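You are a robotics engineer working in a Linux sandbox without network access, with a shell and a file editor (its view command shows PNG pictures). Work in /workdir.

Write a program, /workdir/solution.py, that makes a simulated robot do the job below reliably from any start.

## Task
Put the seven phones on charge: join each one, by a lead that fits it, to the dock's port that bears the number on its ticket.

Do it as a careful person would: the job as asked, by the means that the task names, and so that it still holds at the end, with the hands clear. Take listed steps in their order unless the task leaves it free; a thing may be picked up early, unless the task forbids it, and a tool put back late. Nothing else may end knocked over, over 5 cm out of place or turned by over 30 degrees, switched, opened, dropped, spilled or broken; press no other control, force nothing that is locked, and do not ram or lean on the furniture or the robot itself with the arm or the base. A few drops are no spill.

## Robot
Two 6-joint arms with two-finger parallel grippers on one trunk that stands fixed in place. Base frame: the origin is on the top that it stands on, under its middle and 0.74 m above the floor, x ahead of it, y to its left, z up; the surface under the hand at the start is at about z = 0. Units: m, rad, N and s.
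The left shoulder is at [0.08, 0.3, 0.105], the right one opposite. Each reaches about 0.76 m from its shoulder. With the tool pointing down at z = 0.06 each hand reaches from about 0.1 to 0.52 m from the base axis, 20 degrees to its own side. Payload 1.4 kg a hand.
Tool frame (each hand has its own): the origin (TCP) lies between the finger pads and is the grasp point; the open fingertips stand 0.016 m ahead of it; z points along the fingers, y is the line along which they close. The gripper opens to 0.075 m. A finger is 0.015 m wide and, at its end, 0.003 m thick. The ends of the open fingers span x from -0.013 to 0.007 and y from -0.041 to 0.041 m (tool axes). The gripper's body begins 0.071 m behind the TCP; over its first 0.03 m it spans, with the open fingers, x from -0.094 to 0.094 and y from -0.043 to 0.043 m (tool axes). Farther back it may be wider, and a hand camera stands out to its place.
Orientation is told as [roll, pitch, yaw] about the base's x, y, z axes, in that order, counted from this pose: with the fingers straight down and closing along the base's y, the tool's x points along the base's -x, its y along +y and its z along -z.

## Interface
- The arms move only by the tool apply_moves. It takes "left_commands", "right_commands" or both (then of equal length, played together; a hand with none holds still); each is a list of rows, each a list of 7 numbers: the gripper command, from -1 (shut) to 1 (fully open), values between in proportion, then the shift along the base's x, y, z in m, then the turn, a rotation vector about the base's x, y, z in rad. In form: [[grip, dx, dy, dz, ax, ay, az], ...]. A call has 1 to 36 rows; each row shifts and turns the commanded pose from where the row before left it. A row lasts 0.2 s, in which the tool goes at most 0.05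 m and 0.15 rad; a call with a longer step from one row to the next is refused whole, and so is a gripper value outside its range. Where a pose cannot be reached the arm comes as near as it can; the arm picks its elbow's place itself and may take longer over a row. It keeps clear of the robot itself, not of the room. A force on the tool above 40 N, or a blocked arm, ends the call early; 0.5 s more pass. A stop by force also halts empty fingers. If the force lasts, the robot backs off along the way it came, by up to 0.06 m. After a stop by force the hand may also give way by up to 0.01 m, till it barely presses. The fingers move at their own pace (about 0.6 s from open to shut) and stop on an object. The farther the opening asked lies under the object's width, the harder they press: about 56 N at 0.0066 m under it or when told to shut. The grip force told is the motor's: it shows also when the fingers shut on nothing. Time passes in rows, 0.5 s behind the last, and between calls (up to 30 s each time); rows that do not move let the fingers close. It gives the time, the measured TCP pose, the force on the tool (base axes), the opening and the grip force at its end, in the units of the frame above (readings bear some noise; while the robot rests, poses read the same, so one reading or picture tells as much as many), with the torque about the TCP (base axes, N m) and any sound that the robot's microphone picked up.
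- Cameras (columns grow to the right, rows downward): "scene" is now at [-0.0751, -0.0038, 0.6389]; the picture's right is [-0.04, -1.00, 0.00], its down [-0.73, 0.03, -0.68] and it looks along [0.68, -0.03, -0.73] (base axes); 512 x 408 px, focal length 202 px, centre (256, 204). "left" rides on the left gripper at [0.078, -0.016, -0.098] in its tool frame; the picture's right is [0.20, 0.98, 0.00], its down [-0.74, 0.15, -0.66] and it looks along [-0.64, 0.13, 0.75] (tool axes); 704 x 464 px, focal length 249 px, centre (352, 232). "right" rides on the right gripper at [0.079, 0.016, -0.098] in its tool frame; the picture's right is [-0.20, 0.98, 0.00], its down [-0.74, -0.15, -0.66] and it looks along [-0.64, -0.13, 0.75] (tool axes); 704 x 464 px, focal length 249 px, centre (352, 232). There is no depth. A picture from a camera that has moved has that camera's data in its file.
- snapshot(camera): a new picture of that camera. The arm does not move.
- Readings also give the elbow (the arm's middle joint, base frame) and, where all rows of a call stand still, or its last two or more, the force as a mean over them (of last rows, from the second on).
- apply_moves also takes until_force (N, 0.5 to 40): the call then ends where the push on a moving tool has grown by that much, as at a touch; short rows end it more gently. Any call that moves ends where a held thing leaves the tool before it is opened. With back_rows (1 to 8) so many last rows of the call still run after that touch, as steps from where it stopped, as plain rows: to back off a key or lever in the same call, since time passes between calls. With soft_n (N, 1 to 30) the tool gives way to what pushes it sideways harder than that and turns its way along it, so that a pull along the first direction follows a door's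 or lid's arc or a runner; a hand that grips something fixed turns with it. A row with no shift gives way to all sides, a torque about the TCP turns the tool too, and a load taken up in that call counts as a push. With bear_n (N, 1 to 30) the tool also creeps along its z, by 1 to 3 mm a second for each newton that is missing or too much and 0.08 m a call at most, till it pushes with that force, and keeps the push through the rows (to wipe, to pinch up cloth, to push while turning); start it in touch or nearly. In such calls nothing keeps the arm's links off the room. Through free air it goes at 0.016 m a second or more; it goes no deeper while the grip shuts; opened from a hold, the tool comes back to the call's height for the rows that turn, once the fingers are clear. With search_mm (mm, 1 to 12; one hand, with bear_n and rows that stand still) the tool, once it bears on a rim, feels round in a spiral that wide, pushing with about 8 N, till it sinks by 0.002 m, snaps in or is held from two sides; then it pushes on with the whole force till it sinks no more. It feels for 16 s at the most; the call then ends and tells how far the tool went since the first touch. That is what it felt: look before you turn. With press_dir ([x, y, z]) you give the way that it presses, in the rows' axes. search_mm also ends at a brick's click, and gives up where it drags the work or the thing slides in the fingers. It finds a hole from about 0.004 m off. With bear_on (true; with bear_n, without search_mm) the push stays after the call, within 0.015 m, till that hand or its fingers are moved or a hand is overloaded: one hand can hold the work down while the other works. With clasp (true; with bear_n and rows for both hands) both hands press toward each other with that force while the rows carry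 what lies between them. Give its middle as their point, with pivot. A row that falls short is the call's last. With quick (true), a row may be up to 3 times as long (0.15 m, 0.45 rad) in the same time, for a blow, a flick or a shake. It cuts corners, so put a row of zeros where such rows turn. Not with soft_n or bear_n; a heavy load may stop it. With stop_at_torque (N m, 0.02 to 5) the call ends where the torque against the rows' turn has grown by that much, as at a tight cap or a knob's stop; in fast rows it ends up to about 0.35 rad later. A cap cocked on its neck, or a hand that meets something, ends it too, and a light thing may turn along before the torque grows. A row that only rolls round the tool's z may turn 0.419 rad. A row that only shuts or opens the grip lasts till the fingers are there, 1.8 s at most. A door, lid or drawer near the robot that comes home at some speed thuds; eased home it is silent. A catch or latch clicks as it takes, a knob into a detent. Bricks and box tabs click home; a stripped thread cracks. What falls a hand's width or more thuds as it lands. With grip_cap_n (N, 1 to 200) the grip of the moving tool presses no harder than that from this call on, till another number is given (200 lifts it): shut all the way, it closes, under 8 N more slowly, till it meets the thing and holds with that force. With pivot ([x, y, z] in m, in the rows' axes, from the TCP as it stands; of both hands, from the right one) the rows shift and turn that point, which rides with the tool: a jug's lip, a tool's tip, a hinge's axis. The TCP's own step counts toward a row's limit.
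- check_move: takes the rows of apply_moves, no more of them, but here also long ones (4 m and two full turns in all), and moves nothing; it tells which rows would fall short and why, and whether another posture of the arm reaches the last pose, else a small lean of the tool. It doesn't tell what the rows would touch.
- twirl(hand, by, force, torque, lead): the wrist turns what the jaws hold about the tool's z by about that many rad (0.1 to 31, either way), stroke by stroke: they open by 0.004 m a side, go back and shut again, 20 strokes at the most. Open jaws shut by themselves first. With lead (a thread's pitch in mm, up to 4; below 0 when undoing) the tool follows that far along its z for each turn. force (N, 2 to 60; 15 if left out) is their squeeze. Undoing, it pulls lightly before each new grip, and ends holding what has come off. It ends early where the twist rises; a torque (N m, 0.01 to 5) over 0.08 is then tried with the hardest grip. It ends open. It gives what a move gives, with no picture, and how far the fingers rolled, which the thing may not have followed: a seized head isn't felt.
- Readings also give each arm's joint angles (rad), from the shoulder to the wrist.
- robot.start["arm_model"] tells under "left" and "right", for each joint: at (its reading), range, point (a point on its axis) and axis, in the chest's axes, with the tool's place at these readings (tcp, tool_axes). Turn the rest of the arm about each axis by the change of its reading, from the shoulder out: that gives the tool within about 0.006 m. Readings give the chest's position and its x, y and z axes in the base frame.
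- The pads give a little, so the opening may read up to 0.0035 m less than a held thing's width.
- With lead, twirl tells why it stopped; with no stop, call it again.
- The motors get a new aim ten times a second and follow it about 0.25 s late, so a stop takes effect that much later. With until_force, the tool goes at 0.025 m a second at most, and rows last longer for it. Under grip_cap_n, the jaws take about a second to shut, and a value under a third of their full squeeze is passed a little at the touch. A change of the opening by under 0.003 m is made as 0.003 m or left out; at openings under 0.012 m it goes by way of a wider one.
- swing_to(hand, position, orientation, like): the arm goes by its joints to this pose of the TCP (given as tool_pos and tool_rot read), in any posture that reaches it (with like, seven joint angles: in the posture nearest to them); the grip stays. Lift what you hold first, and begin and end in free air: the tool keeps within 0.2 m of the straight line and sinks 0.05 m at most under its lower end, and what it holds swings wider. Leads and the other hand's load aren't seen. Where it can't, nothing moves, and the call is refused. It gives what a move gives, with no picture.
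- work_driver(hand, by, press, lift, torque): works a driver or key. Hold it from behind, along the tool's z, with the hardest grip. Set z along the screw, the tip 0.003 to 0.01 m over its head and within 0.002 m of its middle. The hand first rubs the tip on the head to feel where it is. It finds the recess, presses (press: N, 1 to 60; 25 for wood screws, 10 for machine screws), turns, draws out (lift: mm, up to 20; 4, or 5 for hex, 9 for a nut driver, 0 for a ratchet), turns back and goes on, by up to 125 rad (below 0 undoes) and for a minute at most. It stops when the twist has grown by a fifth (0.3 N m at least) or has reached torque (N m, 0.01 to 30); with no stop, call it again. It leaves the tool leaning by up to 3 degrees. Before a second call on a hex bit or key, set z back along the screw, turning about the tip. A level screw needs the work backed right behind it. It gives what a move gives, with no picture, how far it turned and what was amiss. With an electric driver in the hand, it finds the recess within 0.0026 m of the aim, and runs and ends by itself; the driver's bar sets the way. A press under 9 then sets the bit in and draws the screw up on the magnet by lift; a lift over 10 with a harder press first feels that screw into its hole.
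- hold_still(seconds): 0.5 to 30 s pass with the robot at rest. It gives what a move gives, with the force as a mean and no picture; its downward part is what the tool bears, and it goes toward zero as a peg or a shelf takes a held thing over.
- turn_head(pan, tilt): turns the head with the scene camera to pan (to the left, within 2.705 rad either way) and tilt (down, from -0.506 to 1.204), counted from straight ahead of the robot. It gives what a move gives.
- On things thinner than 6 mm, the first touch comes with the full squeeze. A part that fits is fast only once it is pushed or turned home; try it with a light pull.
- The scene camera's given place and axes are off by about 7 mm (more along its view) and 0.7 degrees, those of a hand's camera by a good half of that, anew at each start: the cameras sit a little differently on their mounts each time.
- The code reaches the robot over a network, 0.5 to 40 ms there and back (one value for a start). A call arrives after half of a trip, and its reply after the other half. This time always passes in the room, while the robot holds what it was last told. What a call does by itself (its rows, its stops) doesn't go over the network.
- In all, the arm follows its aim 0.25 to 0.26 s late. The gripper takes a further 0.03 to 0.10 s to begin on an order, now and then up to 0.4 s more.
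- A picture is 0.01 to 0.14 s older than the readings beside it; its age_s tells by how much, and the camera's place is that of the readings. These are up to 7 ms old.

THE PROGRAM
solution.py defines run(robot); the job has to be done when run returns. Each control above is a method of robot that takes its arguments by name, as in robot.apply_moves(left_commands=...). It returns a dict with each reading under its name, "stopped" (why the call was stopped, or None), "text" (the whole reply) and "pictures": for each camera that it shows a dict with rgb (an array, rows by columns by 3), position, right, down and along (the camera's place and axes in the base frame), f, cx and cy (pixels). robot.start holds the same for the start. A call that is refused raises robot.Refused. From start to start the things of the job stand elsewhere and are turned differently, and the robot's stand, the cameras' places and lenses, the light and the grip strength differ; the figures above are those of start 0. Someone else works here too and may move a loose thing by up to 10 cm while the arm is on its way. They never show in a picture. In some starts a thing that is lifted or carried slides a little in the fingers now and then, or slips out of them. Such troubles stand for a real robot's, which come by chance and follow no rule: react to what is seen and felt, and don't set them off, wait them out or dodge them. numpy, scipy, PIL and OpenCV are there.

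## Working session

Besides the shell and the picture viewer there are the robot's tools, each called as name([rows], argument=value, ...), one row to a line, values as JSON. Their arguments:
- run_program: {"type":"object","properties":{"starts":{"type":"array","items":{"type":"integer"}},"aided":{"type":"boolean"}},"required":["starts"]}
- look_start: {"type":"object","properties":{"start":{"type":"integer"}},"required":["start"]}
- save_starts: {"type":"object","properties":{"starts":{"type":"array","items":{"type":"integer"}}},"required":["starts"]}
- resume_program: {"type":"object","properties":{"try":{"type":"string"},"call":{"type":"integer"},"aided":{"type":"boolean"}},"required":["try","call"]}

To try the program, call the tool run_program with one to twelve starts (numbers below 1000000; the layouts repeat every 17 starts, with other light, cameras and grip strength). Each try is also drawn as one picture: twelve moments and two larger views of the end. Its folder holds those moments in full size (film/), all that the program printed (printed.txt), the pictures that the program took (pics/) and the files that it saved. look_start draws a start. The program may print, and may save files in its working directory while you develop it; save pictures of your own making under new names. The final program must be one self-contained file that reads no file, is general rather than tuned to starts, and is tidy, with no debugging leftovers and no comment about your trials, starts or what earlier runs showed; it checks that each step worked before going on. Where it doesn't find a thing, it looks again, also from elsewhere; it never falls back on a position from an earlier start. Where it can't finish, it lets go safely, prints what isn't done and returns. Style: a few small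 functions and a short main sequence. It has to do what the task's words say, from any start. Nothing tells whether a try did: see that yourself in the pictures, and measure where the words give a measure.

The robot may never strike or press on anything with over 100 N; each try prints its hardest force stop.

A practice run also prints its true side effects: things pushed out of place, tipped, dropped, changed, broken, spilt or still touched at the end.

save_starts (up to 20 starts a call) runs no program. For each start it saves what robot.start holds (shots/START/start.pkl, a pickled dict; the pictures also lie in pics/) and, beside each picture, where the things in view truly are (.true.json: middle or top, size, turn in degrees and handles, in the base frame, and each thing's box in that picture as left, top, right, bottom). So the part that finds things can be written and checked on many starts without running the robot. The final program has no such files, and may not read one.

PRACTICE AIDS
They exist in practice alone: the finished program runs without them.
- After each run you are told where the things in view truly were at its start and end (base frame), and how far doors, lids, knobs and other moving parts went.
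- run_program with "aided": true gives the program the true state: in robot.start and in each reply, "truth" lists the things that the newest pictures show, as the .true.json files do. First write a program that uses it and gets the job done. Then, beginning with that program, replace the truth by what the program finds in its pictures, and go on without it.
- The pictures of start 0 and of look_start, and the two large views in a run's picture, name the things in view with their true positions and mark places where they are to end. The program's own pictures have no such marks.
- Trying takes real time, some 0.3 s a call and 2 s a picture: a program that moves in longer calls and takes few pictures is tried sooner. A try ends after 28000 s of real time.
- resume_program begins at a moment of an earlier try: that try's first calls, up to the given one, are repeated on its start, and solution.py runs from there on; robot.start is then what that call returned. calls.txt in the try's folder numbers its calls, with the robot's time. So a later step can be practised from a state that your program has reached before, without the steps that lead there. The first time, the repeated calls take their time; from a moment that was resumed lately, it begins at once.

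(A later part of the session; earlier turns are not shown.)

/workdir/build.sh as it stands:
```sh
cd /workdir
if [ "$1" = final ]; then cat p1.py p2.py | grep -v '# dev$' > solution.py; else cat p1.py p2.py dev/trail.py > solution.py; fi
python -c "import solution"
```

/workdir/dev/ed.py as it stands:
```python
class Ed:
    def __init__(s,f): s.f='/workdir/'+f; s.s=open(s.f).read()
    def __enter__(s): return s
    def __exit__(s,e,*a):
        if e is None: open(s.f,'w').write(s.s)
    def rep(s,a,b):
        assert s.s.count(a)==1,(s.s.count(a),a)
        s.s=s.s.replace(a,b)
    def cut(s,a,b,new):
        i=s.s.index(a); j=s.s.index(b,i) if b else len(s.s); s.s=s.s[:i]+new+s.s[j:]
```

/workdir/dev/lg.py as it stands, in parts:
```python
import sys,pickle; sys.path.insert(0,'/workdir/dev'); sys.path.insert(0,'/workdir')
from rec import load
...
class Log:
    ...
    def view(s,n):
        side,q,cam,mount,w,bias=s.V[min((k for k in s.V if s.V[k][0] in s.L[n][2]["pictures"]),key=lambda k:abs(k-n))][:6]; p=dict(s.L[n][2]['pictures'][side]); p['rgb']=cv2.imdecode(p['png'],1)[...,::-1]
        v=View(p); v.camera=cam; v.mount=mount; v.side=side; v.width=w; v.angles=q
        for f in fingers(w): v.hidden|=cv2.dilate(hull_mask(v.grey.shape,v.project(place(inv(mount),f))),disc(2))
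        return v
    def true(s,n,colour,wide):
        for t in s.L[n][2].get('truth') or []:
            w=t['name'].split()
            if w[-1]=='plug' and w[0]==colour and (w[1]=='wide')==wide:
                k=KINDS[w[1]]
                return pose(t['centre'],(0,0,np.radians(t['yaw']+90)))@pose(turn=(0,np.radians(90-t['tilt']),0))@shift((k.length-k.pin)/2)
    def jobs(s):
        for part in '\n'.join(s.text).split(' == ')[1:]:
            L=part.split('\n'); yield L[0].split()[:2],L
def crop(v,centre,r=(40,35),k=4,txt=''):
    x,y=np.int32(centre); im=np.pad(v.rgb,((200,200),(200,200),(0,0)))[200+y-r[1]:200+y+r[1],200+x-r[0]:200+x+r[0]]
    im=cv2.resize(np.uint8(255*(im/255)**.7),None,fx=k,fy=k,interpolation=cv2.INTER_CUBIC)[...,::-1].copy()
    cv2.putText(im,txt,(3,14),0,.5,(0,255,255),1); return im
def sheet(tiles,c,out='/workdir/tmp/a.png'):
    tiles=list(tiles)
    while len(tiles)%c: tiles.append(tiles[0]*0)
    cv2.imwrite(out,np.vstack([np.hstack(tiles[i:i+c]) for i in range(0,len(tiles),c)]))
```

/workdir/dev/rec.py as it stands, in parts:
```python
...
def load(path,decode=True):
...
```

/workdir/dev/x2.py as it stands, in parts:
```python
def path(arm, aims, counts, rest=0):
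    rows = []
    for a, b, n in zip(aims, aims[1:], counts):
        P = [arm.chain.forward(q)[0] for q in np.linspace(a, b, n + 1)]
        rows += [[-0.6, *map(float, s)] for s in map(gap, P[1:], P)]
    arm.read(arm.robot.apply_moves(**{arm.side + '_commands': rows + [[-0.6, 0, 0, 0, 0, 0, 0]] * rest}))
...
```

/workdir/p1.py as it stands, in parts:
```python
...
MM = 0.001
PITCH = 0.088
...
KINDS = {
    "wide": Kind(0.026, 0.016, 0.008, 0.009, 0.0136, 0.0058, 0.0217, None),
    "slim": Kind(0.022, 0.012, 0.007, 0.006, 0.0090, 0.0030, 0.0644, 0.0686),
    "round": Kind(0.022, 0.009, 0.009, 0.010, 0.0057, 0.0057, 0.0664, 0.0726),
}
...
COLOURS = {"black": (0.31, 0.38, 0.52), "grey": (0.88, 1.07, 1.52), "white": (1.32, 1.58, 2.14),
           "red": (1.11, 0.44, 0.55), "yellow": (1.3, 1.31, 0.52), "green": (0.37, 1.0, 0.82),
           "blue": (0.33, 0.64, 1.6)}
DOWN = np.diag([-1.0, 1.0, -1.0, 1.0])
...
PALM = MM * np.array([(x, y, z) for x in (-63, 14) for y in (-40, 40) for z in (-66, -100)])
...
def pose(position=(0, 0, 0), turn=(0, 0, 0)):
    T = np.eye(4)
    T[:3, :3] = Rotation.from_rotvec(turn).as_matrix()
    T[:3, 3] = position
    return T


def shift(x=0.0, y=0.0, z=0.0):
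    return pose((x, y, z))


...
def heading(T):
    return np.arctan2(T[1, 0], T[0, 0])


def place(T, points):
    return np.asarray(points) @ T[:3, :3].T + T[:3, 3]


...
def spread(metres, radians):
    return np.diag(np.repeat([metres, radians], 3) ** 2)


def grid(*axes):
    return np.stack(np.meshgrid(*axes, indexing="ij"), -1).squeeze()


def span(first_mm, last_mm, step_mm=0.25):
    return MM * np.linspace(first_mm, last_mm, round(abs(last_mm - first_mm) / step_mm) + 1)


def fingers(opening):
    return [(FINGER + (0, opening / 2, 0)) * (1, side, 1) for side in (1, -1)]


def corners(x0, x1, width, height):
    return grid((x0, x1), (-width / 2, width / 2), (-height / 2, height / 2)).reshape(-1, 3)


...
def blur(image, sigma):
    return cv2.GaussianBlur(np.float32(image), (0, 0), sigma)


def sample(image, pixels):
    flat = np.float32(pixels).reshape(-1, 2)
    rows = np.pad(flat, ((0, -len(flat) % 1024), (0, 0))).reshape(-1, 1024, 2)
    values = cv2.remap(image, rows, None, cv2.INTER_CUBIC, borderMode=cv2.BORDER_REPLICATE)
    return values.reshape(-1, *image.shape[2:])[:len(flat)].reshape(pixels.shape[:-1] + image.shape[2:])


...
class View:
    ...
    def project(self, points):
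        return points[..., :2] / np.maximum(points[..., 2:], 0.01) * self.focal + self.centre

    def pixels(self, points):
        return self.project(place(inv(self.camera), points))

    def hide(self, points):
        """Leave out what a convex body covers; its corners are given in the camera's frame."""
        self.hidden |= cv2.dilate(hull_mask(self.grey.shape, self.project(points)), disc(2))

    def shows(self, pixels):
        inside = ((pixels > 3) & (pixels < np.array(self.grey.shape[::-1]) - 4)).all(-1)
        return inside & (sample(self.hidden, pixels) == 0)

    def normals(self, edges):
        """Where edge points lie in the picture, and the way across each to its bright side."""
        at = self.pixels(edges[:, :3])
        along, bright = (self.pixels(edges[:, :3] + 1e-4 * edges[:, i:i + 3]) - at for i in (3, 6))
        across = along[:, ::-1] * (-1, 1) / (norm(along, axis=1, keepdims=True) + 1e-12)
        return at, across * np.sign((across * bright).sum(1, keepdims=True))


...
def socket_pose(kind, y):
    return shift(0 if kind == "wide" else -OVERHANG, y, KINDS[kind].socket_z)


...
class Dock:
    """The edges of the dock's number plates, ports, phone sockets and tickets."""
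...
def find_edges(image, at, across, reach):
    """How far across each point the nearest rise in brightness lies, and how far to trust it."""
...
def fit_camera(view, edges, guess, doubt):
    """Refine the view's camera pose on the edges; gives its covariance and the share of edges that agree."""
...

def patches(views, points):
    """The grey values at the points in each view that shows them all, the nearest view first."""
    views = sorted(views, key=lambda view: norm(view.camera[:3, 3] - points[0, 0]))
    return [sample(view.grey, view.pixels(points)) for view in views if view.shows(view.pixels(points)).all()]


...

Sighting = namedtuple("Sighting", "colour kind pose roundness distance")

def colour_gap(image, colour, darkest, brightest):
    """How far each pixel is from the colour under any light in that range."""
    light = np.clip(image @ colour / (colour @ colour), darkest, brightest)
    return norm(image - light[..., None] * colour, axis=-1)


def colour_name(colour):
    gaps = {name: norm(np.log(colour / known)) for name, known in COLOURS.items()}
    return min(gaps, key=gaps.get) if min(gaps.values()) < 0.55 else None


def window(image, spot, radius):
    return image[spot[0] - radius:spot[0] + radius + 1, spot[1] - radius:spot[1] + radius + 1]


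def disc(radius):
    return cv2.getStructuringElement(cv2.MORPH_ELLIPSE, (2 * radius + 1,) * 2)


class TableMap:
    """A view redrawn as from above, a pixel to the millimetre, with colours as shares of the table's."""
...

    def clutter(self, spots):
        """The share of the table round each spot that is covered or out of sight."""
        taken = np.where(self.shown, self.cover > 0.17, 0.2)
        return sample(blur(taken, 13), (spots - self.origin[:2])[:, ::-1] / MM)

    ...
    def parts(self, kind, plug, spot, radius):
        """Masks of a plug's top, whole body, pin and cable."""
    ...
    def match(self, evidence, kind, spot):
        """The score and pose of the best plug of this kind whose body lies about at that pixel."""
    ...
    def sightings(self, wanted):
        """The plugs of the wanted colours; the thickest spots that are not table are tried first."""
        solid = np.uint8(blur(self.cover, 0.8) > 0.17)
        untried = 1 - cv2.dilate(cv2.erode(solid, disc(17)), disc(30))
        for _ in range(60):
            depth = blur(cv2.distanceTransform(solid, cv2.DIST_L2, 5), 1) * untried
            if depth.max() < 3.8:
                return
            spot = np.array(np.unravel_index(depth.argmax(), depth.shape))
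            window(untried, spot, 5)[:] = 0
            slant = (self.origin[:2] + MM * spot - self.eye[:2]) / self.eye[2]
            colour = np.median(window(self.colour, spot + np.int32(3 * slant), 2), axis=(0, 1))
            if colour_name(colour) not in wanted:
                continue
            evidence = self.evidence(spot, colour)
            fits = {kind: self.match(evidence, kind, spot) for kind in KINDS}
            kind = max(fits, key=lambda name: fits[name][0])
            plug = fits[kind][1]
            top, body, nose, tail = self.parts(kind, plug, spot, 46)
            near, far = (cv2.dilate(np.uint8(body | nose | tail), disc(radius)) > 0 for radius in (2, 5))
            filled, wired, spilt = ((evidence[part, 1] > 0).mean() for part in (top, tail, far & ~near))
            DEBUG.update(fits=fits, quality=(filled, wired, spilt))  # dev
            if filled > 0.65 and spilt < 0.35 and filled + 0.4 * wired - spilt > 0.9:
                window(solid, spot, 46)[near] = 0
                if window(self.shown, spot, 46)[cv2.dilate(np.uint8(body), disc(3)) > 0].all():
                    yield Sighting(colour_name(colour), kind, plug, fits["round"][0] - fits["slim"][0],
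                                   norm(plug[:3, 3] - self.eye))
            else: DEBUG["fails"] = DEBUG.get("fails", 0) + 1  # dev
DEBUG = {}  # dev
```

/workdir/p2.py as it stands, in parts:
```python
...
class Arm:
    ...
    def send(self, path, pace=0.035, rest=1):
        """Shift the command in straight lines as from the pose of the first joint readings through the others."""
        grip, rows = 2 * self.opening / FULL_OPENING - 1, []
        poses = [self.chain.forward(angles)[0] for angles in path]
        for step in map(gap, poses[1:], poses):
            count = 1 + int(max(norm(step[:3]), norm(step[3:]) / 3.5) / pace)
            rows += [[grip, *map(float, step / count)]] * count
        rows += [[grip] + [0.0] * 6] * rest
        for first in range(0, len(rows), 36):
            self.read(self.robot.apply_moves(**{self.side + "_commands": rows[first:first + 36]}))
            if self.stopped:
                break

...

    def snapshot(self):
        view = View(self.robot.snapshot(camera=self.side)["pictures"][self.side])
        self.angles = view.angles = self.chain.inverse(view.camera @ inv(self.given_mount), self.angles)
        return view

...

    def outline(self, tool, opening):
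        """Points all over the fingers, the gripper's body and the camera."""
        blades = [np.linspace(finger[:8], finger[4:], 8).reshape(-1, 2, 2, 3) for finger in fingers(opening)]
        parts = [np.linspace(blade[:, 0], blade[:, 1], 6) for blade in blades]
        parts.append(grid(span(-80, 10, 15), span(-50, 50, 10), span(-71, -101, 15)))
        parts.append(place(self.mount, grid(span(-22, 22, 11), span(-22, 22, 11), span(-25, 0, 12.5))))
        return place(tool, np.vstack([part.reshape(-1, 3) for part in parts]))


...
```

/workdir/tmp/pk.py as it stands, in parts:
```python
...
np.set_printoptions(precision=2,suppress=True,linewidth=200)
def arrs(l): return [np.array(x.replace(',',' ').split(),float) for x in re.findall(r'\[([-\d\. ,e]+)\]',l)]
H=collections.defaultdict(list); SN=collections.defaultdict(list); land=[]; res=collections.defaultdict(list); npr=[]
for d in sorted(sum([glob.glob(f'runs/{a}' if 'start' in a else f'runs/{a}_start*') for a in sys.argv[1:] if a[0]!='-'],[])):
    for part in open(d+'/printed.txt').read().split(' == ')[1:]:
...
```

View /workdir/tmp/a.png

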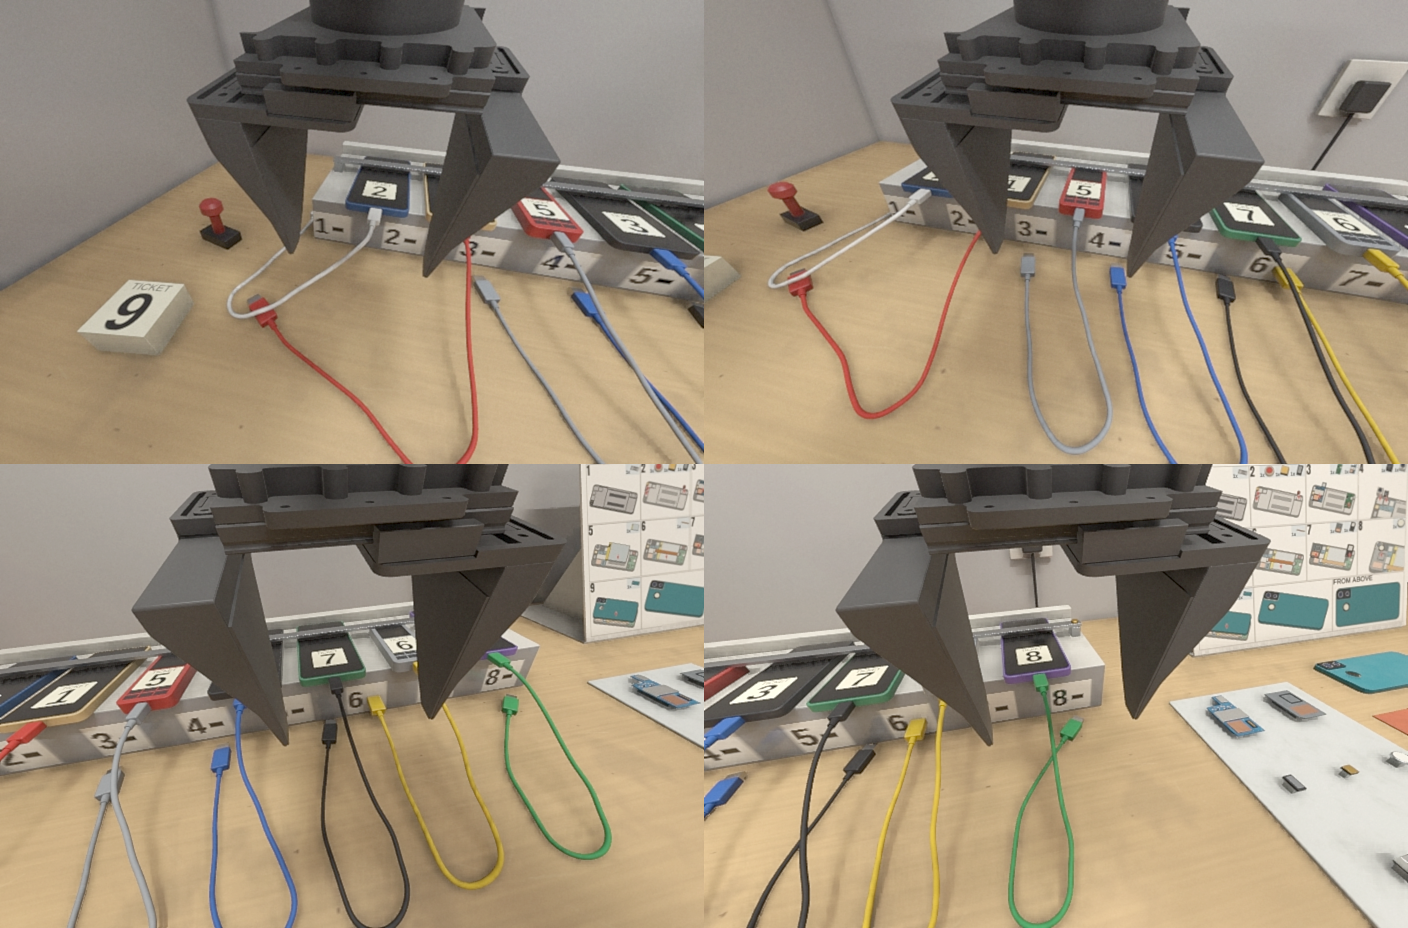

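```bash
cd /workdir && cat > tmp/w2.py <<'EOF'
import sys,time; sys.path.insert(0,'/workdir/dev')
from lg import *
for s in range(1,9):
    lg=Log(f'018_start{s}')
    print(s,[(n,c[0],[l for l in c[2].get('text','').split('\n') if 'heard' in l]) for n,c in enumerate(lg.L) if c[0]!='apply_moves' and 'heard' in c[2].get('text','')], set(l for c in lg.L for l in c[2].get('text','').split('\n') if 'heard' in l))
    seen={}
    for l in lg.text:
        if ' == ' in l: break
        if ' saw ' in l:
            w=l.split(); seen[(w[3],w[4]=='wide')]=l[l.index('['):l.index(']')+1]
    print('   ',' '.join(c[:4]+seen.get((c,True),'-')+seen.get((c,False),'-') for c in 'white red grey blue black yellow green'.split()))
    if s==6:
        print(lg.L[5][2].keys(), lg.L[5][2]['text'][:600]); print(lg.L[4][2].keys())
        for l in lg.text:
            if l and l.split()[0].isdigit() and 392<int(l.split()[0])<432: print(l[:150])
EOF
python tmp/w2.py
```

```text
1 [] {'heard: snap'}
    whit[-23 420 -25][-44 384 -28] red[-23 543 -120][-47 303 -13] grey[-130 171 30][-111 135 32] blue[-42 123 25][-24 88 25] blac[-108 32 2][-109 -9 0] yell[-27 -68 -17][-36 -105 -10] gree[-80 -170 13][-73 -208 10]
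2 [] {'heard: snap', 'heard: pop'}
    whit[-115 300 25][-96 267 25] red[-100 188 -5][-104 148 -8] grey[-28 108 5][-28 67 2] blue[-85 40 10][-79 0 13] blac[-29 -10 -32][-94 64 122] yell[-73 -168 -35][-96 -201 -35] gree[-66 -261 13][-58 -300 13]
3 [] {'heard: snap'}
    whit[-76 313 -23][-92 276 -23] red[-124 184 -8][-130 144 -7] grey[-36 93 -38][-60 60 -40] blue[-33 11 10][-32 9 7] blac[-42 -72 -2][-44 -113 -5] yell[-96 -143 13][-90 -184 10] gree[-59 -263 8][-54 -303 8]
4 [] {'heard: snap', 'heard: pop'}
    whit[-144 268 2][-142 226 0] red[-32 218 0][-31 178 2] grey[-51 96 -13][-60 55 -15] blue[-104 33 35][-74 -15 32] blac[-38 -78 -22][-55 -116 -22] yell[-127 -154 23][-111 -191 23] gree[-54 -244 5][-51 -282 7]
5 [] {'heard: snap'}
    whit[-108 298 -22][-125 261 -23] red[-45 216 8][-42 175 7] grey[-89 110 10][-81 70 10] blue[-28 38 20][-16 -2 13] blac[-88 -81 22][-75 -120 20] yell[-58 -178 23][-157 -256 -163] gree[-25 -299 -15][-39 -335 -20]
6 [] {'heard: snap', 'heard: pop'}
    whit[-127 216 5][-124 176 5] red[-37 196 -5][-42 156 -7] grey[-170 470 95][-31 33 -2] blue[-96 -10 -38][-101 -27 -25] blac[-97 -68 -8][-101 -107 -5] yell[-39 -170 8][-33 -210 7] gree[-97 -260 2][-95 -299 5]
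dict_keys(['stopped', 'text', 'taken', 'truth', 'pictures', 'wall']) taken
dict_keys(['stopped', 'text', 't', 'left_tool_pos', 'left_tool_rot', 'left_wrist_force', 'left_mean force', 'left_torque', 'left_grip_width', 'left_grip_force', 'left_joint angles', 'left_elbow', 'right_tool_pos', 'right_tool_rot', 'right_wrist_force', 'right_mean force', 'right_torque', 'right_grip_width', 'right_grip_force', 'right_joint angles', 'right_elbow', "left joints allow a turn about the tool's z of", 'chest position', 'chest axes', 'head pan, tilt', 'truth', 'pictures', 'wall'])
393 521s    lag [-0.1 0.7 5. -0.2 -0.7 -0.1]
394 521s   look left 0.89 [0.2 0.8 -1.6 0.2 0.2 -0.1]
396 523s   look left 0.86 [-1.3 -0.7 0.1 -0. -0. -0.3]
396 523s    go 5 [-15.7 -0.7 4.2 -0.1 -0.3 -0.3] true [-15.7 -0.6 3.3 0. 0. 0.] [-3.3 4.3 -1.3]
398 525s   look left 0.86 [-0.3 -0.1 0.3 -0. -0. -0.1]
398 525s    go 5 [-4.7 -1.9 1.6 -0.3 -0.3 -0.4] true [-4.7 -1.6 1.3 0. 0. 0.] [-1.8 3.1 -1.6]
400 527s   look left 0.87 [-0.1 0.1 -0. -0. 0. -0.]
400 527s    go 6 [-7.6 -0. 0.3 -0.2 0.1 0.] true [-6.7 0.4 0.3 0. 0. 0.] [-1.1 1.5 -0.5]
402 530s   look left 0.84 [0. 0.1 0.1 -0. 0. 0.]
402 530s    go 6 [-6.7 0.6 -0.8 0.1 0.3 0.] true [-6.7 1.4 -1. 0. 1. 0.] [-1.5 2.2 -1.1]
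402 530s   peck [0. 0.]
404 532s   look left 0.86 [-1.1 -0.5 -0.2 -0. 0.1 -0.1]
404 532s    go 14 [0.9 -0.3 0.7 0.5 0.1 -0.3] true [1.3 0.4 0.3 0. 0. 0.] [-4.9 1.9 0.7]
406 534s   look left 0.86 [-1.4 -1. -0.6 -0.1 0.1 -0.2]
406 534s    go 38 [1.9 -0.4 0.8 0.6 -0. -0.2] true [2.3 0.4 0.3 0. 0. 0.] [-6.9 0.6 -1.1]
408 536s   look left 0.79 [-1.1 -1. -0.5 -0.1 0.1 -0.2]
408 536s    go 61 [3.8 -0.2 0.6 0.7 -0.4 0.1] true [4.3 0.4 0.3 0. 0. 0.] [-11.4 0.8 -0.1]
410 537s   look left 0.83 [-2.2 -0.4 -0.4 0.1 0.2 -0.3]
410 537s    go 78 [6.6 -0.3 0.8 0.8 -0.8 0.] true [8.3 0.4 0.3 0. 0. 0.] [-6.5 -4.6 -1.6]
412 539s   look left 0.87 [0. -0.8 -0.3 -0.2 0.1 -0.1]
412 539s    go 95 [8.4 -0.2 0.8 1. -0.6 -0.2] true [9.3 0.4 0.3 0. 0. 0.] [-13.9 -3.3 3.]
414 540s   look left 0.88 [-0.5 -0.7 1.2 -0.1 -0.1 -0.2]
414 540s    go 101 [8.4 -0.1 0.6 1. -0.5 -0.2] true [9.3 0.4 0.3 0. 0. 0.] [-20.8 -2.5 4.6]
416 542s   look left 0.88 [0.3 -0.5 0. -0.1 0. -0.1]
416 542s    go 100 [8.5 -0.1 0.7 1.1 -0.4 -0.3] true [9.3 0.4 0.3 0. 0. 0.] [-18.4 -4.7 1.9]
418 544s   look left 0.88 [-0.1 2. -0.6 0.3 0.2 0.3]
418 544s    go 101 [8.7 -0.3 0.6 1.4 -0.3 -0.5] true [9.3 0.4 0.3 0. 0. 0.] [-19.3 5.5 1.5]
420 546s   look left 0.87 [-0.9 -2. 1.8 -0.3 -0.2 -0.4]
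420 546s    go 104 [8.4 -0. 0.3 1.2 -0.2 -0.4] true [9.3 0.4 0.6 0. -1. 0.] [-25.2 -0.3 6.8]
422 548s   look left 0.85 [0.4 1. -1.4 0.1 0.2 0.2]
422 548s    go 106 [8.4 -0.2 0.4 1.2 -0.3 -0.5] true [9.3 0.4 0.6 0. -1. 0.] [-17.6 -1.5 1.9]
424 553s   wide search
424 553s   look left 0.86 [5.6 3.6 0.2 0.4 -0.7 1.]
424 553s    go 11 [8.3 -0.2 0.3 0.4 -0.2 -0.2] true [9.3 0.4 0.6 0. -1. 0.] [-0.9 -1.2 0.9]
424 553s   peck [0. 0.]
426 557s   look left 0.86 [0.3 0.1 0.1 -0. -0. 0.1]
426 557s    go 8 [7.5 0.2 0.4 -0.1 -0.7 0.5] true [8.3 0.7 0.6 0. -1. 1.] [-1.1 0. -1.3]
428 558s   look left 0.86 [-1.6 -1.5 -0.2 -0.1 0. -0.3]
428 558s    go 39 [8. 0.3 0.3 0.5 -0.6 0.] true [8.3 0.4 0.6 0. -1. 0.] [-8.6 2.7 -1.2]
430 560s   look left 0.88 [-1.4 -0.9 -0.7 -0. 0.2 -0.2]
430 560s    go 62 [8.6 0.1 0.4 0.9 -0.3 -0.2] true [9.3 0.4 0.6 0. -1. 0.] [-9.1 -4.4 1.3]
7 [] {'heard: snap'}
    whit[-90 306 10][-83 265 10] red[-79 210 15][-72 169 10] grey[-96 93 -8][-96 52 -13] blue[-65 12 17][-54 -25 20] blac[-47 -68 25][-32 -105 23] yell[-92 -181 13][-83 -221 7] gree[-97 -275 -15][-102 -313 -17]
8 [] {'heard: snap'}
    whit[-76 287 17][-66 247 15] red[-88 204 13][-80 165 13] grey[-96 97 8][-89 59 10] blue[-20 12 -25][-37 -24 -25] blac[-39 433 -135][-80 -114 13] yell[-54 -185 15][-44 -224 15] gree[-81 -289 28][-62 -323 30]
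```

```bash
cd /workdir && cat > tmp/w3.py <<'EOF'
import sys,time,copy; sys.path.insert(0,'/workdir/dev')
from lg import *
for s in range(1,9):
    lg=Log(f'018_start{s}')
    ks=[k for k in range(1,22) if lg.L[k][0]=='snapshot' and 'scene' not in lg.L[k][2]['pictures']][:8]
    recs=[]
    with open(f'/workdir/runs/018_start{s}/views.pkl','rb') as f:
        for _ in range(8): recs.append(pickle.load(f))
    recs=recs[:4][::-1]+recs[4:][::-1]
    views=[]
    for k,r in zip(ks,recs):
        v=lg.view(k); v.camera=r[3]; v.hidden[:]=0
        for part in [PALM,*fingers(r[5])]: v.hide(place(inv(r[4]),part))
        views.append(v)
    edges=Dock().edges(); out=[]
    for k in (-1,0,1):
        sh=[]
        for v in views:
            u=copy.copy(v); u.camera=shift(y=k*PITCH)@v.camera
            sh.append(fit_camera(u,edges,u.camera,spread(.001,.005))[1])
        out.append(round(np.mean(sh),3))
    # plate evidence alone
    pl=[]
    for y in (4.5*PITCH,3.5*PITCH,-3.5*PITCH,-4.5*PITCH):
        P=patches(views, grid(0, y + span(36, -20,1), span(46, 1,1)).swapaxes(0, 1))
        Q=patches(views, grid(0, 0.5*PITCH + span(36, -20,1), span(46, 1,1)).swapaxes(0, 1))
        pl.append(round(max([np.corrcoef(a.ravel(),b.ravel())[0,1] for a in P for b in Q],default=-1),2))
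    print(s,out,pl)
    if s==1:
        k=[k for k in range(1,6) if lg.L[k][0]=='snapshot'][0]
        p=lg.L[k][2]['pictures']['scene']; cv2.imwrite('tmp/a.png',cv2.resize(cv2.imdecode(p['png'],1),None,fx=2,fy=2,interpolation=cv2.INTER_CUBIC))
EOF
python tmp/w3.py; python tmp/pk.py 018 | cut -c1-200 | tail -70
```

```text
1 [np.float64(0.863), np.float64(0.793), np.float64(0.732)] [np.float64(0.72), np.float64(0.77), np.float64(0.19), np.float64(0.1)]
2 [np.float64(0.791), np.float64(0.856), np.float64(0.793)] [np.float64(0.14), np.float64(0.81), np.float64(0.83), np.float64(0.01)]
3 [np.float64(0.777), np.float64(0.846), np.float64(0.79)] [np.float64(-0.05), np.float64(0.73), np.float64(0.8), np.float64(0.04)]
4 [np.float64(0.804), np.float64(0.869), np.float64(0.807)] [np.float64(0.19), np.float64(0.77), np.float64(0.8), np.float64(0.06)]
5 [np.float64(0.82), np.float64(0.887), np.float64(0.818)] [np.float64(0.01), np.float64(0.77), np.float64(0.79), np.float64(0.01)]
6 [np.float64(0.805), np.float64(0.869), np.float64(0.794)] [np.float64(0.11), np.float64(0.72), np.float64(0.74), np.float64(-0.05)]
7 [np.float64(0.824), np.float64(0.882), np.float64(0.821)] [np.float64(0.06), np.float64(0.75), np.float64(0.8), np.float64(0.03)]
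8 [np.float64(0.775), np.float64(0.855), np.float64(0.795)] [np.float64(-0.04), np.float64(0.79), np.float64(0.79), np.float64(0.05)]
1 48 red wide l  err[ 0.  -0.4 -0.8  0.3  0.3] (0.1,-2.2|-0.7>-0.6) (-2.0,-0.3|-0.6>-0.6) (-0.9,0.8|-0.3>8.5) [8.1 0.3 0.8]
1 278 white wide l  err[ 1.2 -0.5 -3.4  1.   0.4] (2.2,-2.9|-1.9>-1.9) (2.5,-2.9|-2.2>-1.9) (1.9,-2.9|-2.2>-1.9) (0.7,3.3|-1.2>5.2) (0.4,3.3|4.1>4.2) (0.2,3.3|1.5>1.8) (0.5,3.2|-1.0>5.7) [5.5 0.1 3.3]
2 195 red wide l  err[ 1.1  0.  -0.5  0.1 -1. ] (-1.5,-1.5|-0.8>-0.5) (-1.8,-1.4|-0.9>-0.6) (-1.9,-1.6|-0.9>-0.5) (-2.2,-0.8|-1.0>-0.7) (-2.7,-1.6|-1.1>-0.7) (0.6,0.7|0.6>8.2) [7.4 0.7 0.5]
3 396 green wide r  (0.3,-0.3|-3.2>-2.8) (0.1,-0.4|-3.5>-2.7) (-0.4,-1.6|-3.6>-3.1) (-0.2,-5.3|-5.8>-5.8) (-0.5,-1.2|-3.7>-3.0) (2.7,-6.7|-6.0>-5.8) (1.9,-8.1|-6.1>-5.9) FAIL
3 484 green slim r  (-0.1,-4.3|0.8>1.1) (-0.7,-4.3|1.0>1.2) (-0.2,-4.4|1.1>1.3) (0.5,3.5|-4.2>-3.7) (-2.4,-4.4|0.8>1.3) (0.9,3.2|-4.6>1.5) [ 1.  -0.1  3.2]
3 562 blue wide l  err[ 1.4  0.9 -0.5  0.  -0.3] (-1.3,-1.5|-1.1>-0.9) (-1.5,-1.5|-1.1>-1.0) (-0.3,-4.9|-1.3>-1.2) (0.6,0.2|-0.1>7.9) [7.7 0.3 0.2]
5 226 red slim l  err[ 0.9 -0.4 -0.4  0.2 -1.4] (-0.9,-0.2|-1.1>-1.1) (-1.7,-1.3|-1.1>-1.0) (-1.7,-4.9|-1.4>-1.2) (-0.7,0.7|-0.8>5.4) [5.2 0.3 0.7]
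6 404 grey wide l  err[ 0.4  0.7 -0.4 -0.1  0.3] (-0.3,0.7|0.9>8.7) (0.2,0.4|7.5>8.8) (0.3,0.4|7.5>8.6) (0.3,0.5|7.5>8.5) (0.3,0.5|7.6>8.7) (0.5,0.6|7.6>8.5) (0.3,0.6|7.7>8.8) FAIL
8 388 blue slim l  err[ 1.   0.1 -0.8  0.  -0.4] (-0.8,-2.8|-1.2>-1.2) (-2.3,-0.7|-1.1>-1.1) (-0.7,-4.6|-1.3>-1.1) (-0.6,1.2|-0.5>5.5) [ 5.2 -0.1  1.1]
('round', 'l') 7 hole med [10.1  0.   0.2] sd [0.54 0.21 0.08]
('round', 'r') 7 hole med [ 9.3 -0.3  0.5] sd [0.95 0.07 0.17]
('slim', 'l') 17 hole med [ 5.7 -0.1  0.3] sd [0.71 0.27 0.49]
('slim', 'r') 17 hole med [ 5.4 -0.1  0.5] sd [1.32 0.24 0.69]
('wide', 'l') 14 hole med [7.9  0.35 0.4 ] sd [1.02 0.19 0.82]
('wide', 'r') 16 hole med [ 7.9  -0.25  0.4 ] sd [1.   0.47 0.31]
wide push count at snap [ 0  0  0  0 18 12]
round push count at snap [ 0  0  0  3 10  1]
slim push count at snap [ 0  0  0  4 26  4]
first landing [-0.01  0.33] [0.8  1.82] practise [ 0  0  8 61  9  5]
```

View /workdir/tmp/a.png

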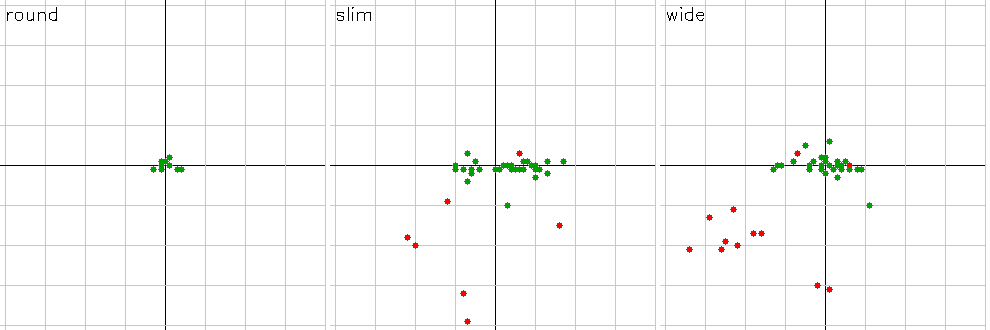

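```bash
cd /workdir && cat > tmp/w4.py <<'EOF'
import sys,re; sys.path.insert(0,'/workdir/dev')
from lg import *
import glob,os
def arrs(l): return [np.array(x.replace(',',' ').split(),float) for x in re.findall(r'\[([-\d\. ,e]+)\]',l)]
D=[]
for d in sorted(sum([glob.glob(f'runs/{a}_start*') for a in sys.argv[1:]],[])):
    lg=Log(os.path.basename(d))
    for (col,kind),L in lg.jobs():
        h=[l for l in L if ' held ' in l]; n=[l for l in L if ' nose ' in l]
        if not n: continue
        v=arrs(h[0])[0]; held=DOWN @ pose(v[:3] * (MM, 0, MM), (0, np.radians(v[4]), 0))
        k=int(n[0].split()[0]); view=lg.view(k); t=arrs(n[0]); v0=lg.view(int(h[0].split()[0]))
        view.grey=v0.grey=view.hidden=v0.hidden=None; view.rgb=np.uint8(view.rgb); v0.rgb=np.uint8(v0.rgb)
        D.append(dict(d=d,k=k,col=col,kind=kind,held=held,view=view,v0=v0,nose=float(n[0].split()[3]),true=t[0] if t else None,ok='SEATED' in '\n'.join(L)))
pickle.dump(D,open('tmp/nose.pkl','wb'))
tiles=[]
for e in sorted(D,key=lambda e:-abs(e['nose']-.8))[:24]:
    v=e['view']; P=inv(v.mount)@e['held']; K=KINDS[e['kind']]
    c=v.project(place(P,(0,0,K.height/2))); im=crop(v,c,(26,26),4,'%s %.1f t%s'%(e['d'][-2:],e['nose'],e['true'] is not None and e['true'][2]))
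    for y in (-1,1):
        p=(v.project(place(P,(0,y*(K.width/2+.002),K.height/2)))-np.int32(c)+26.5)*4; cv2.circle(im,tuple(np.int32(p)),2,(255,0,255),-1)
    tiles.append(im)
sheet(tiles,6)
for kind in KINDS:
    print(kind,[(e['col'][:2],e['nose'],float(e['true'][2]),float(e['true'][0])) for e in D if e['kind']==kind and e['true'] is not None])
EOF
python tmp/w4.py 018
```

```text
wide [('re', 0.2, 0.1, 0.1), ('gr', 0.5, -0.5, 1.4), ('wh', 4.0, 0.3, 1.2), ('ye', 0.2, -0.5, 0.3), ('bl', 0.5, 0.2, 0.2), ('wh', 0.2, -0.1, 0.1), ('re', 0.5, 0.3, -0.6), ('bl', 1.5, 0.3, 1.8), ('bl', 0.8, 0.3, -0.9), ('wh', 1.0, 0.5, 0.5), ('bl', 0.5, -0.2, 2.4), ('bl', 1.0, 0.4, 1.0), ('wh', 2.0, 1.5, 0.0), ('bl', 1.0, 0.5, -0.1), ('gr', 1.5, 0.5, 1.9), ('wh', 0.2, -0.0, -0.9), ('re', 0.5, -0.5, -0.4), ('bl', 0.5, 0.2, 0.9), ('gr', 0.5, 0.1, -0.0), ('gr', 0.5, 0.1, -1.1), ('wh', 4.5, -0.3, -1.0), ('bl', 0.5, -0.3, 1.5), ('re', 1.2, 0.9, -0.9), ('wh', 1.0, 0.1, 0.2)]
slim [('re', 2.8, 1.9, 2.6), ('wh', 0.2, 0.2, -0.0), ('bl', 0.2, -0.3, 1.0), ('wh', 1.2, 0.7, -0.3), ('re', 0.2, 0.4, -0.6), ('bl', 0.0, -0.5, 1.1), ('bl', 0.8, -0.5, 0.8), ('wh', 0.8, -0.0, 0.1), ('re', 1.2, 0.1, 1.9), ('bl', -0.2, 0.0, -1.3), ('bl', 0.2, -0.9, 0.9), ('bl', 0.5, 0.1, 0.4), ('re', 0.2, -0.4, 1.4), ('wh', 3.8, 0.6, 0.2), ('bl', 0.8, -0.5, 1.8), ('wh', 1.0, 1.1, 0.5), ('bl', 0.5, 0.1, 0.6), ('re', 0.2, -0.4, 1.2), ('bl', 0.2, -0.2, 1.3), ('wh', 1.0, 1.0, -0.4), ('bl', 1.2, 0.4, 0.7), ('wh', 1.5, 1.0, 0.1), ('re', 1.0, 0.9, -0.5), ('bl', 0.2, 0.3, 1.2), ('bl', 0.5, 0.1, 1.0), ('re', 0.8, 0.3, 1.4), ('bl', 0.5, -0.1, 1.0), ('wh', 0.5, 0.5, 0.4), ('bl', 0.8, -0.0, 1.5)]
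round [('gr', 1.0, 1.0, -0.5), ('gr', -0.2, -1.0, -0.2), ('gr', 0.5, -0.1, 0.5), ('gr', 0.8, 0.6, -0.6), ('gr', 0.5, -0.4, 0.2), ('gr', 0.8, 0.5, -1.4), ('gr', 0.5, 0.1, -0.3)]
```

View /workdir/tmp/a.png

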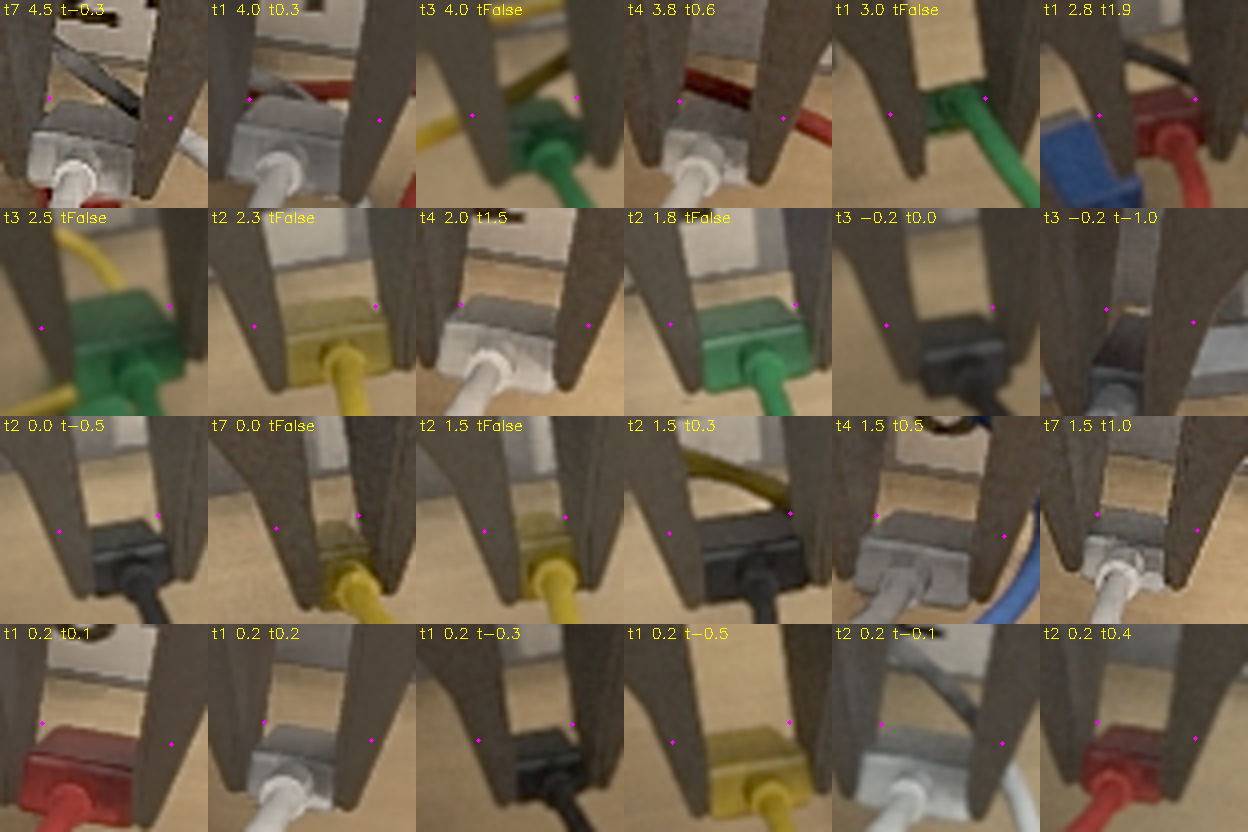

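```bash
cd /workdir && cp p1.py tmp/p1_018.py && cp p2.py tmp/p2_018.py && PYTHONPATH=dev python - <<'EOF'
from ed import Ed
with Ed('p1.py') as e:
    e.rep('''def patches(views, points):''','''def miscount(views, edges):
    """The ports repeat, so all the views may lie one port off; gives the shift that sets them right."""
    def agreement(offset):
        count = 0
        for view in views:
            at, across = view.normals(edges - offset * np.eye(9)[1])
            away, trust = find_edges(blur(view.grey, 0.7), at, across, 1.5)
            count += np.where((abs(away) < 1) & (trust > 0.3), 1, -1) @ view.shows(at)
        return count

    return shift(y=max((0, PITCH, -PITCH), key=agreement))


def patches(views, points):''')
    e.rep('"Sighting", "colour kind pose roundness distance")','"Sighting", "quality colour kind pose cable roundness")')
    e.cut('    def clutter(self, spots):','    def outline(','''    def values(self, image, points):
        return sample(image, (points[..., :2] - self.origin[:2])[..., ::-1] / MM)

    def clutter(self, spots):
        """The share of the table round each spot that is covered or out of sight."""
        return self.values(blur(np.where(self.shown, self.cover > 0.17, 0.2), 13), spots)

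    def trace(self, start, colour):
        """Poses 5 mm apart along the cable that runs back from the start, and the share of them that show it."""
        likeness = np.float32(np.minimum(self.cover, 0.3) - np.minimum(colour_gap(self.colour, colour, 0.4, 1.1), 0.5))
        poses, ray = [start], grid(span(-2, -16, 2), 0, 0)
        for _ in range(16):
            bends = [poses[-1] @ pose(turn=(0, 0, bend)) for bend in np.linspace(-0.4, 0.4, 9)]
            poses.append(max(bends, key=lambda T: self.values(likeness, place(T, ray)).sum()) @ shift(-0.005))
        return poses, np.mean(self.values(self.cover.astype(np.float32), np.array(poses)[1:11, :3, 3]) > 0.12)

''')
    e.rep('''        """The plugs of the wanted colours; the thickest spots that are not table are tried first."""''',
          '''        """The plugs of the kinds wanted for each colour; the thickest spots that are not table are tried first."""''')
    e.cut('            if colour_name(colour) not in wanted:','DEBUG = {}','''            if not wanted.get(name := colour_name(colour)):
                continue
            evidence = self.evidence(spot, colour)
            fits = {kind: self.match(evidence, kind, spot) for kind in wanted[name]}
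            kind = max(fits, key=lambda kind: fits[kind][0])
            plug = fits[kind][1]
            top, body, nose, tail = self.parts(kind, plug, spot, 46)
            near, far = (cv2.dilate(np.uint8(body | nose | tail), disc(radius)) > 0 for radius in (2, 5))
            filled, spilt = ((evidence[part, 1] > 0).mean() for part in (body, far & ~near))
            if filled - spilt < 0.4:
                continue
            cable, wired = self.trace(plug @ shift(-KINDS[kind].length), colour)
            tipped, hidden = (evidence[nose, 2] > 0).mean(), 1 - window(self.shown, spot, 46)[far].mean()
            DEBUG.update(fits=fits, quality=(filled, spilt, wired, tipped, hidden, norm(plug[:3, 3] - self.eye), (evidence[top, 0] > 0).mean(), (evidence[tail, 1] > 0).mean(), norm(np.log(colour / COLOURS[name]))))  # dev
            quality = filled - spilt
            if quality > 0.6:
                window(solid, spot, 46)[near] = 0
            yield Sighting(quality, name, kind, plug, cable, fits["round"][0] - fits["slim"][0] if "slim" in fits else 0)
''')
EOF
bash build.sh; cat > tmp/w5.py <<'EOF'
import sys,re,time,glob,os; sys.path.insert(0,'/workdir/dev')
from lg import *
# collect distinct overlook views with truth
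D=[]
for d in sorted(sum([glob.glob(f'runs/{a}_start*') for a in sys.argv[2:]],[])):
    if d.endswith('018_start1'): continue
    lg=Log(os.path.basename(d)); text='\n'.join(lg.text)
    y=float(re.search(r'dock \[(.*?)\]', text).group(1).split()[1]); dy=round((y+10)/50)*.05-.0103
    seated=[]
    for m in re.finditer(r'== (\w+) (\w+) try[^\n]*to \[(.*?)\](?:(?! == ).)*?(\d+) \d+s SEATED',text,re.S):
        seated.append((int(m.group(4)),m.group(1),m.group(2),float(m.group(3).split()[1])*MM))
    recs=[]
    with open(d+'/views.pkl','rb') as f:
        for _ in range(8): recs.append(pickle.load(f))
    recs=recs[:4][::-1]+recs[4:][::-1]
    ks=[k for k in range(1,len(lg.L)) if lg.L[k][0]=='snapshot' and 'scene' not in lg.L[k][2]['pictures']]
    last=[]
    for i,k in enumerate(ks):
        if i>=8 and (k not in lg.V or lg.V[k][2][2,3]<0.17): continue
        v=lg.view(k)
        if i<8: v.camera=recs[i][3]
        v.hide(place(inv(v.mount),PALM))
        st=[s[1:] for s in seated if s[0]<k]
        key=(len(st),*np.round(v.camera[:2,3]/.04))
        if key in last or v.camera[0,3]<-.3: continue
        last.append(key)
        for c,kind,y in st: v.hide(place(inv(v.camera) @ socket_pose(kind, y), corners(-KINDS[kind].length, 0, *KINDS[kind][1:3])))
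        T={(c,w):shift(-.4582,-dy)@t for c in COLOURS for w in (True,False) if (t:=lg.true(k,c,w)) is not None}
        v.rgb=np.uint8(v.rgb); v.grey=np.uint8(v.grey)
        D.append(dict(d=d[5:],k=k,v=v,T=T,st=st))
    print(d,len(D))
pickle.dump(D,open(sys.argv[1],'wb'))
EOF
python tmp/w5.py tmp/over.pkl 018
cat > tmp/w6.py <<'EOF'
import sys,time; sys.path.insert(0,'/workdir/dev')
from lg import *
from multiprocessing import Pool
cv2.setNumThreads(1)
D=pickle.load(open(sys.argv[1],'rb'))
def f(i):
    e=D[i]; v=e['v']; v.rgb=np.float32(v.rgb); out=[]
    st={(c,k=='wide') for c,k,y in e['st']}
    wanted={c:[k for k in KINDS if (c,k=='wide') not in st] for c in COLOURS}
    t=time.process_time(); m=TableMap(v)
    for s in m.sightings(wanted): out.append((s,S.DEBUG['quality']))
    v.rgb=np.uint8(v.rgb)
    return out,time.process_time()-t
with Pool(2) as p: R=p.map(f,range(len(D)),4)
pickle.dump(R,open('tmp/sight.pkl','wb')); print(np.mean([r[1] for r in R]),np.max([r[1] for r in R]))
EOF
time OMP_NUM_THREADS=1 python tmp/w6.py tmp/over.pkl
```

```text
runs/018_start2 35
runs/018_start3 80
runs/018_start4 126
runs/018_start5 171
runs/018_start6 205
runs/018_start7 250
runs/018_start8 281
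1.7695162177224197 9.824989826
real	4m12.438s
user	8m16.748s
sys	0m2.168s
```

```bash
cd /workdir && cat > tmp/w7.py <<'EOF'
import sys,time; sys.path.insert(0,'/workdir/dev')
from lg import *
from scipy.optimize import minimize
np.set_printoptions(precision=2)
D=pickle.load(open('tmp/over.pkl','rb')); R=pickle.load(open('tmp/sight.pkl','rb'))
X=[];Y=[];I=[]
for i,(e,(out,t)) in enumerate(zip(D,R)):
    for s,q in out:
        T=e['T'].get((s.colour,s.kind=='wide'))
        if T is None:
            if s.colour in('green','yellow'): continue
            lab=0
        else:
            d=inv(T)@s.pose; er=norm(d[:2,3]); a=abs(heading(d))
            lab=2 if er<.004 and a<.2 else 1 if er<.015 and a<.6 else 0
        X.append(q);Y.append(lab);I.append((i,s))
X=np.nan_to_num(np.array(X));Y=np.array(Y); print(np.bincount(Y))
print('filled spilt wired tipped hidden dist top tail colgap')
for l in range(3):
    for p in (5,25,50,75,95): print(l,p,np.percentile(X[Y==l],p,axis=0))
A=np.c_[X,np.ones(len(X))]; y=np.where(Y==2,1,-1)
w=minimize(lambda w:np.logaddexp(0,-y*(A@w)).sum()+.02*w[:-1]@w[:-1],np.zeros(A.shape[1])).x; print(w)
s=A@w
for th in (-2,0,2,3): print(th,[int((s[Y==l]>th).sum()) for l in range(3)])
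pickle.dump((X,Y,I),open('tmp/xy.pkl','wb'))
def tile(j):
    i,sg=I[j]; v=D[i]['v']; c=v.pixels(place(sg.pose,(-.025,0,0))); im=crop(v,c,(50,50),2,f"{D[i]['d'][-1]}:{D[i]['k']} {sg.colour[:4]}{sg.kind[0]} {s[j]:.1f} {Y[j]}")
    for T in [sg.pose]+sg.cable[::2]:
        p=(v.pixels(T[:3,3])-np.int32(c)+50.5)*2; cv2.circle(im,tuple(np.int32(p)),1,(255,0,255),-1)
    return im
bad=[j for j in np.argsort(-s) if Y[j]<2][:14]; low=[j for j in np.argsort(s) if Y[j]==2 and X[j,5]<.32][:14]
sheet([tile(j) for j in bad+low],7)
EOF
python tmp/w7.py
```

```text
[1167   63  920]
filled spilt wired tipped hidden dist top tail colgap
0 5 [0.52 0.02 0.2  0.   0.   0.27 0.46 0.12 0.04]
0 25 [0.85 0.12 0.5  0.   0.   0.32 0.86 0.84 0.11]
0 50 [0.96 0.43 0.9  0.15 0.   0.37 0.99 1.   0.24]
0 75 [1.   0.51 1.   0.56 0.04 0.38 1.   1.   0.37]
0 95 [1.   0.57 1.   0.94 0.19 0.41 1.   1.   0.5 ]
1 5 [0.53 0.02 0.55 0.   0.   0.27 0.5  0.46 0.02]
1 25 [0.81 0.09 1.   0.42 0.   0.27 0.92 0.86 0.04]
1 50 [1.   0.3  1.   0.95 0.   0.29 0.99 0.97 0.09]
1 75 [1.   0.45 1.   1.   0.   0.32 1.   0.98 0.15]
1 95 [1.   0.53 1.   1.   0.24 0.38 1.   1.   0.3 ]
2 5 [0.82 0.01 0.5  0.19 0.   0.24 0.92 0.69 0.02]
2 25 [0.9  0.02 1.   0.47 0.   0.27 0.97 0.83 0.04]
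2 50 [0.94 0.03 1.   0.61 0.   0.3  0.98 0.88 0.07]
2 75 [0.96 0.04 1.   0.77 0.   0.34 0.99 0.94 0.11]
2 95 [0.98 0.13 1.   0.91 0.09 0.39 1.   1.   0.22]
[ -0.07 -18.39  -0.4    0.59 -10.12  -5.99   5.85   1.53  -6.93  -1.21]
-2 [163, 22, 913]
0 [93, 9, 873]
2 [37, 2, 690]
3 [14, 0, 315]
```

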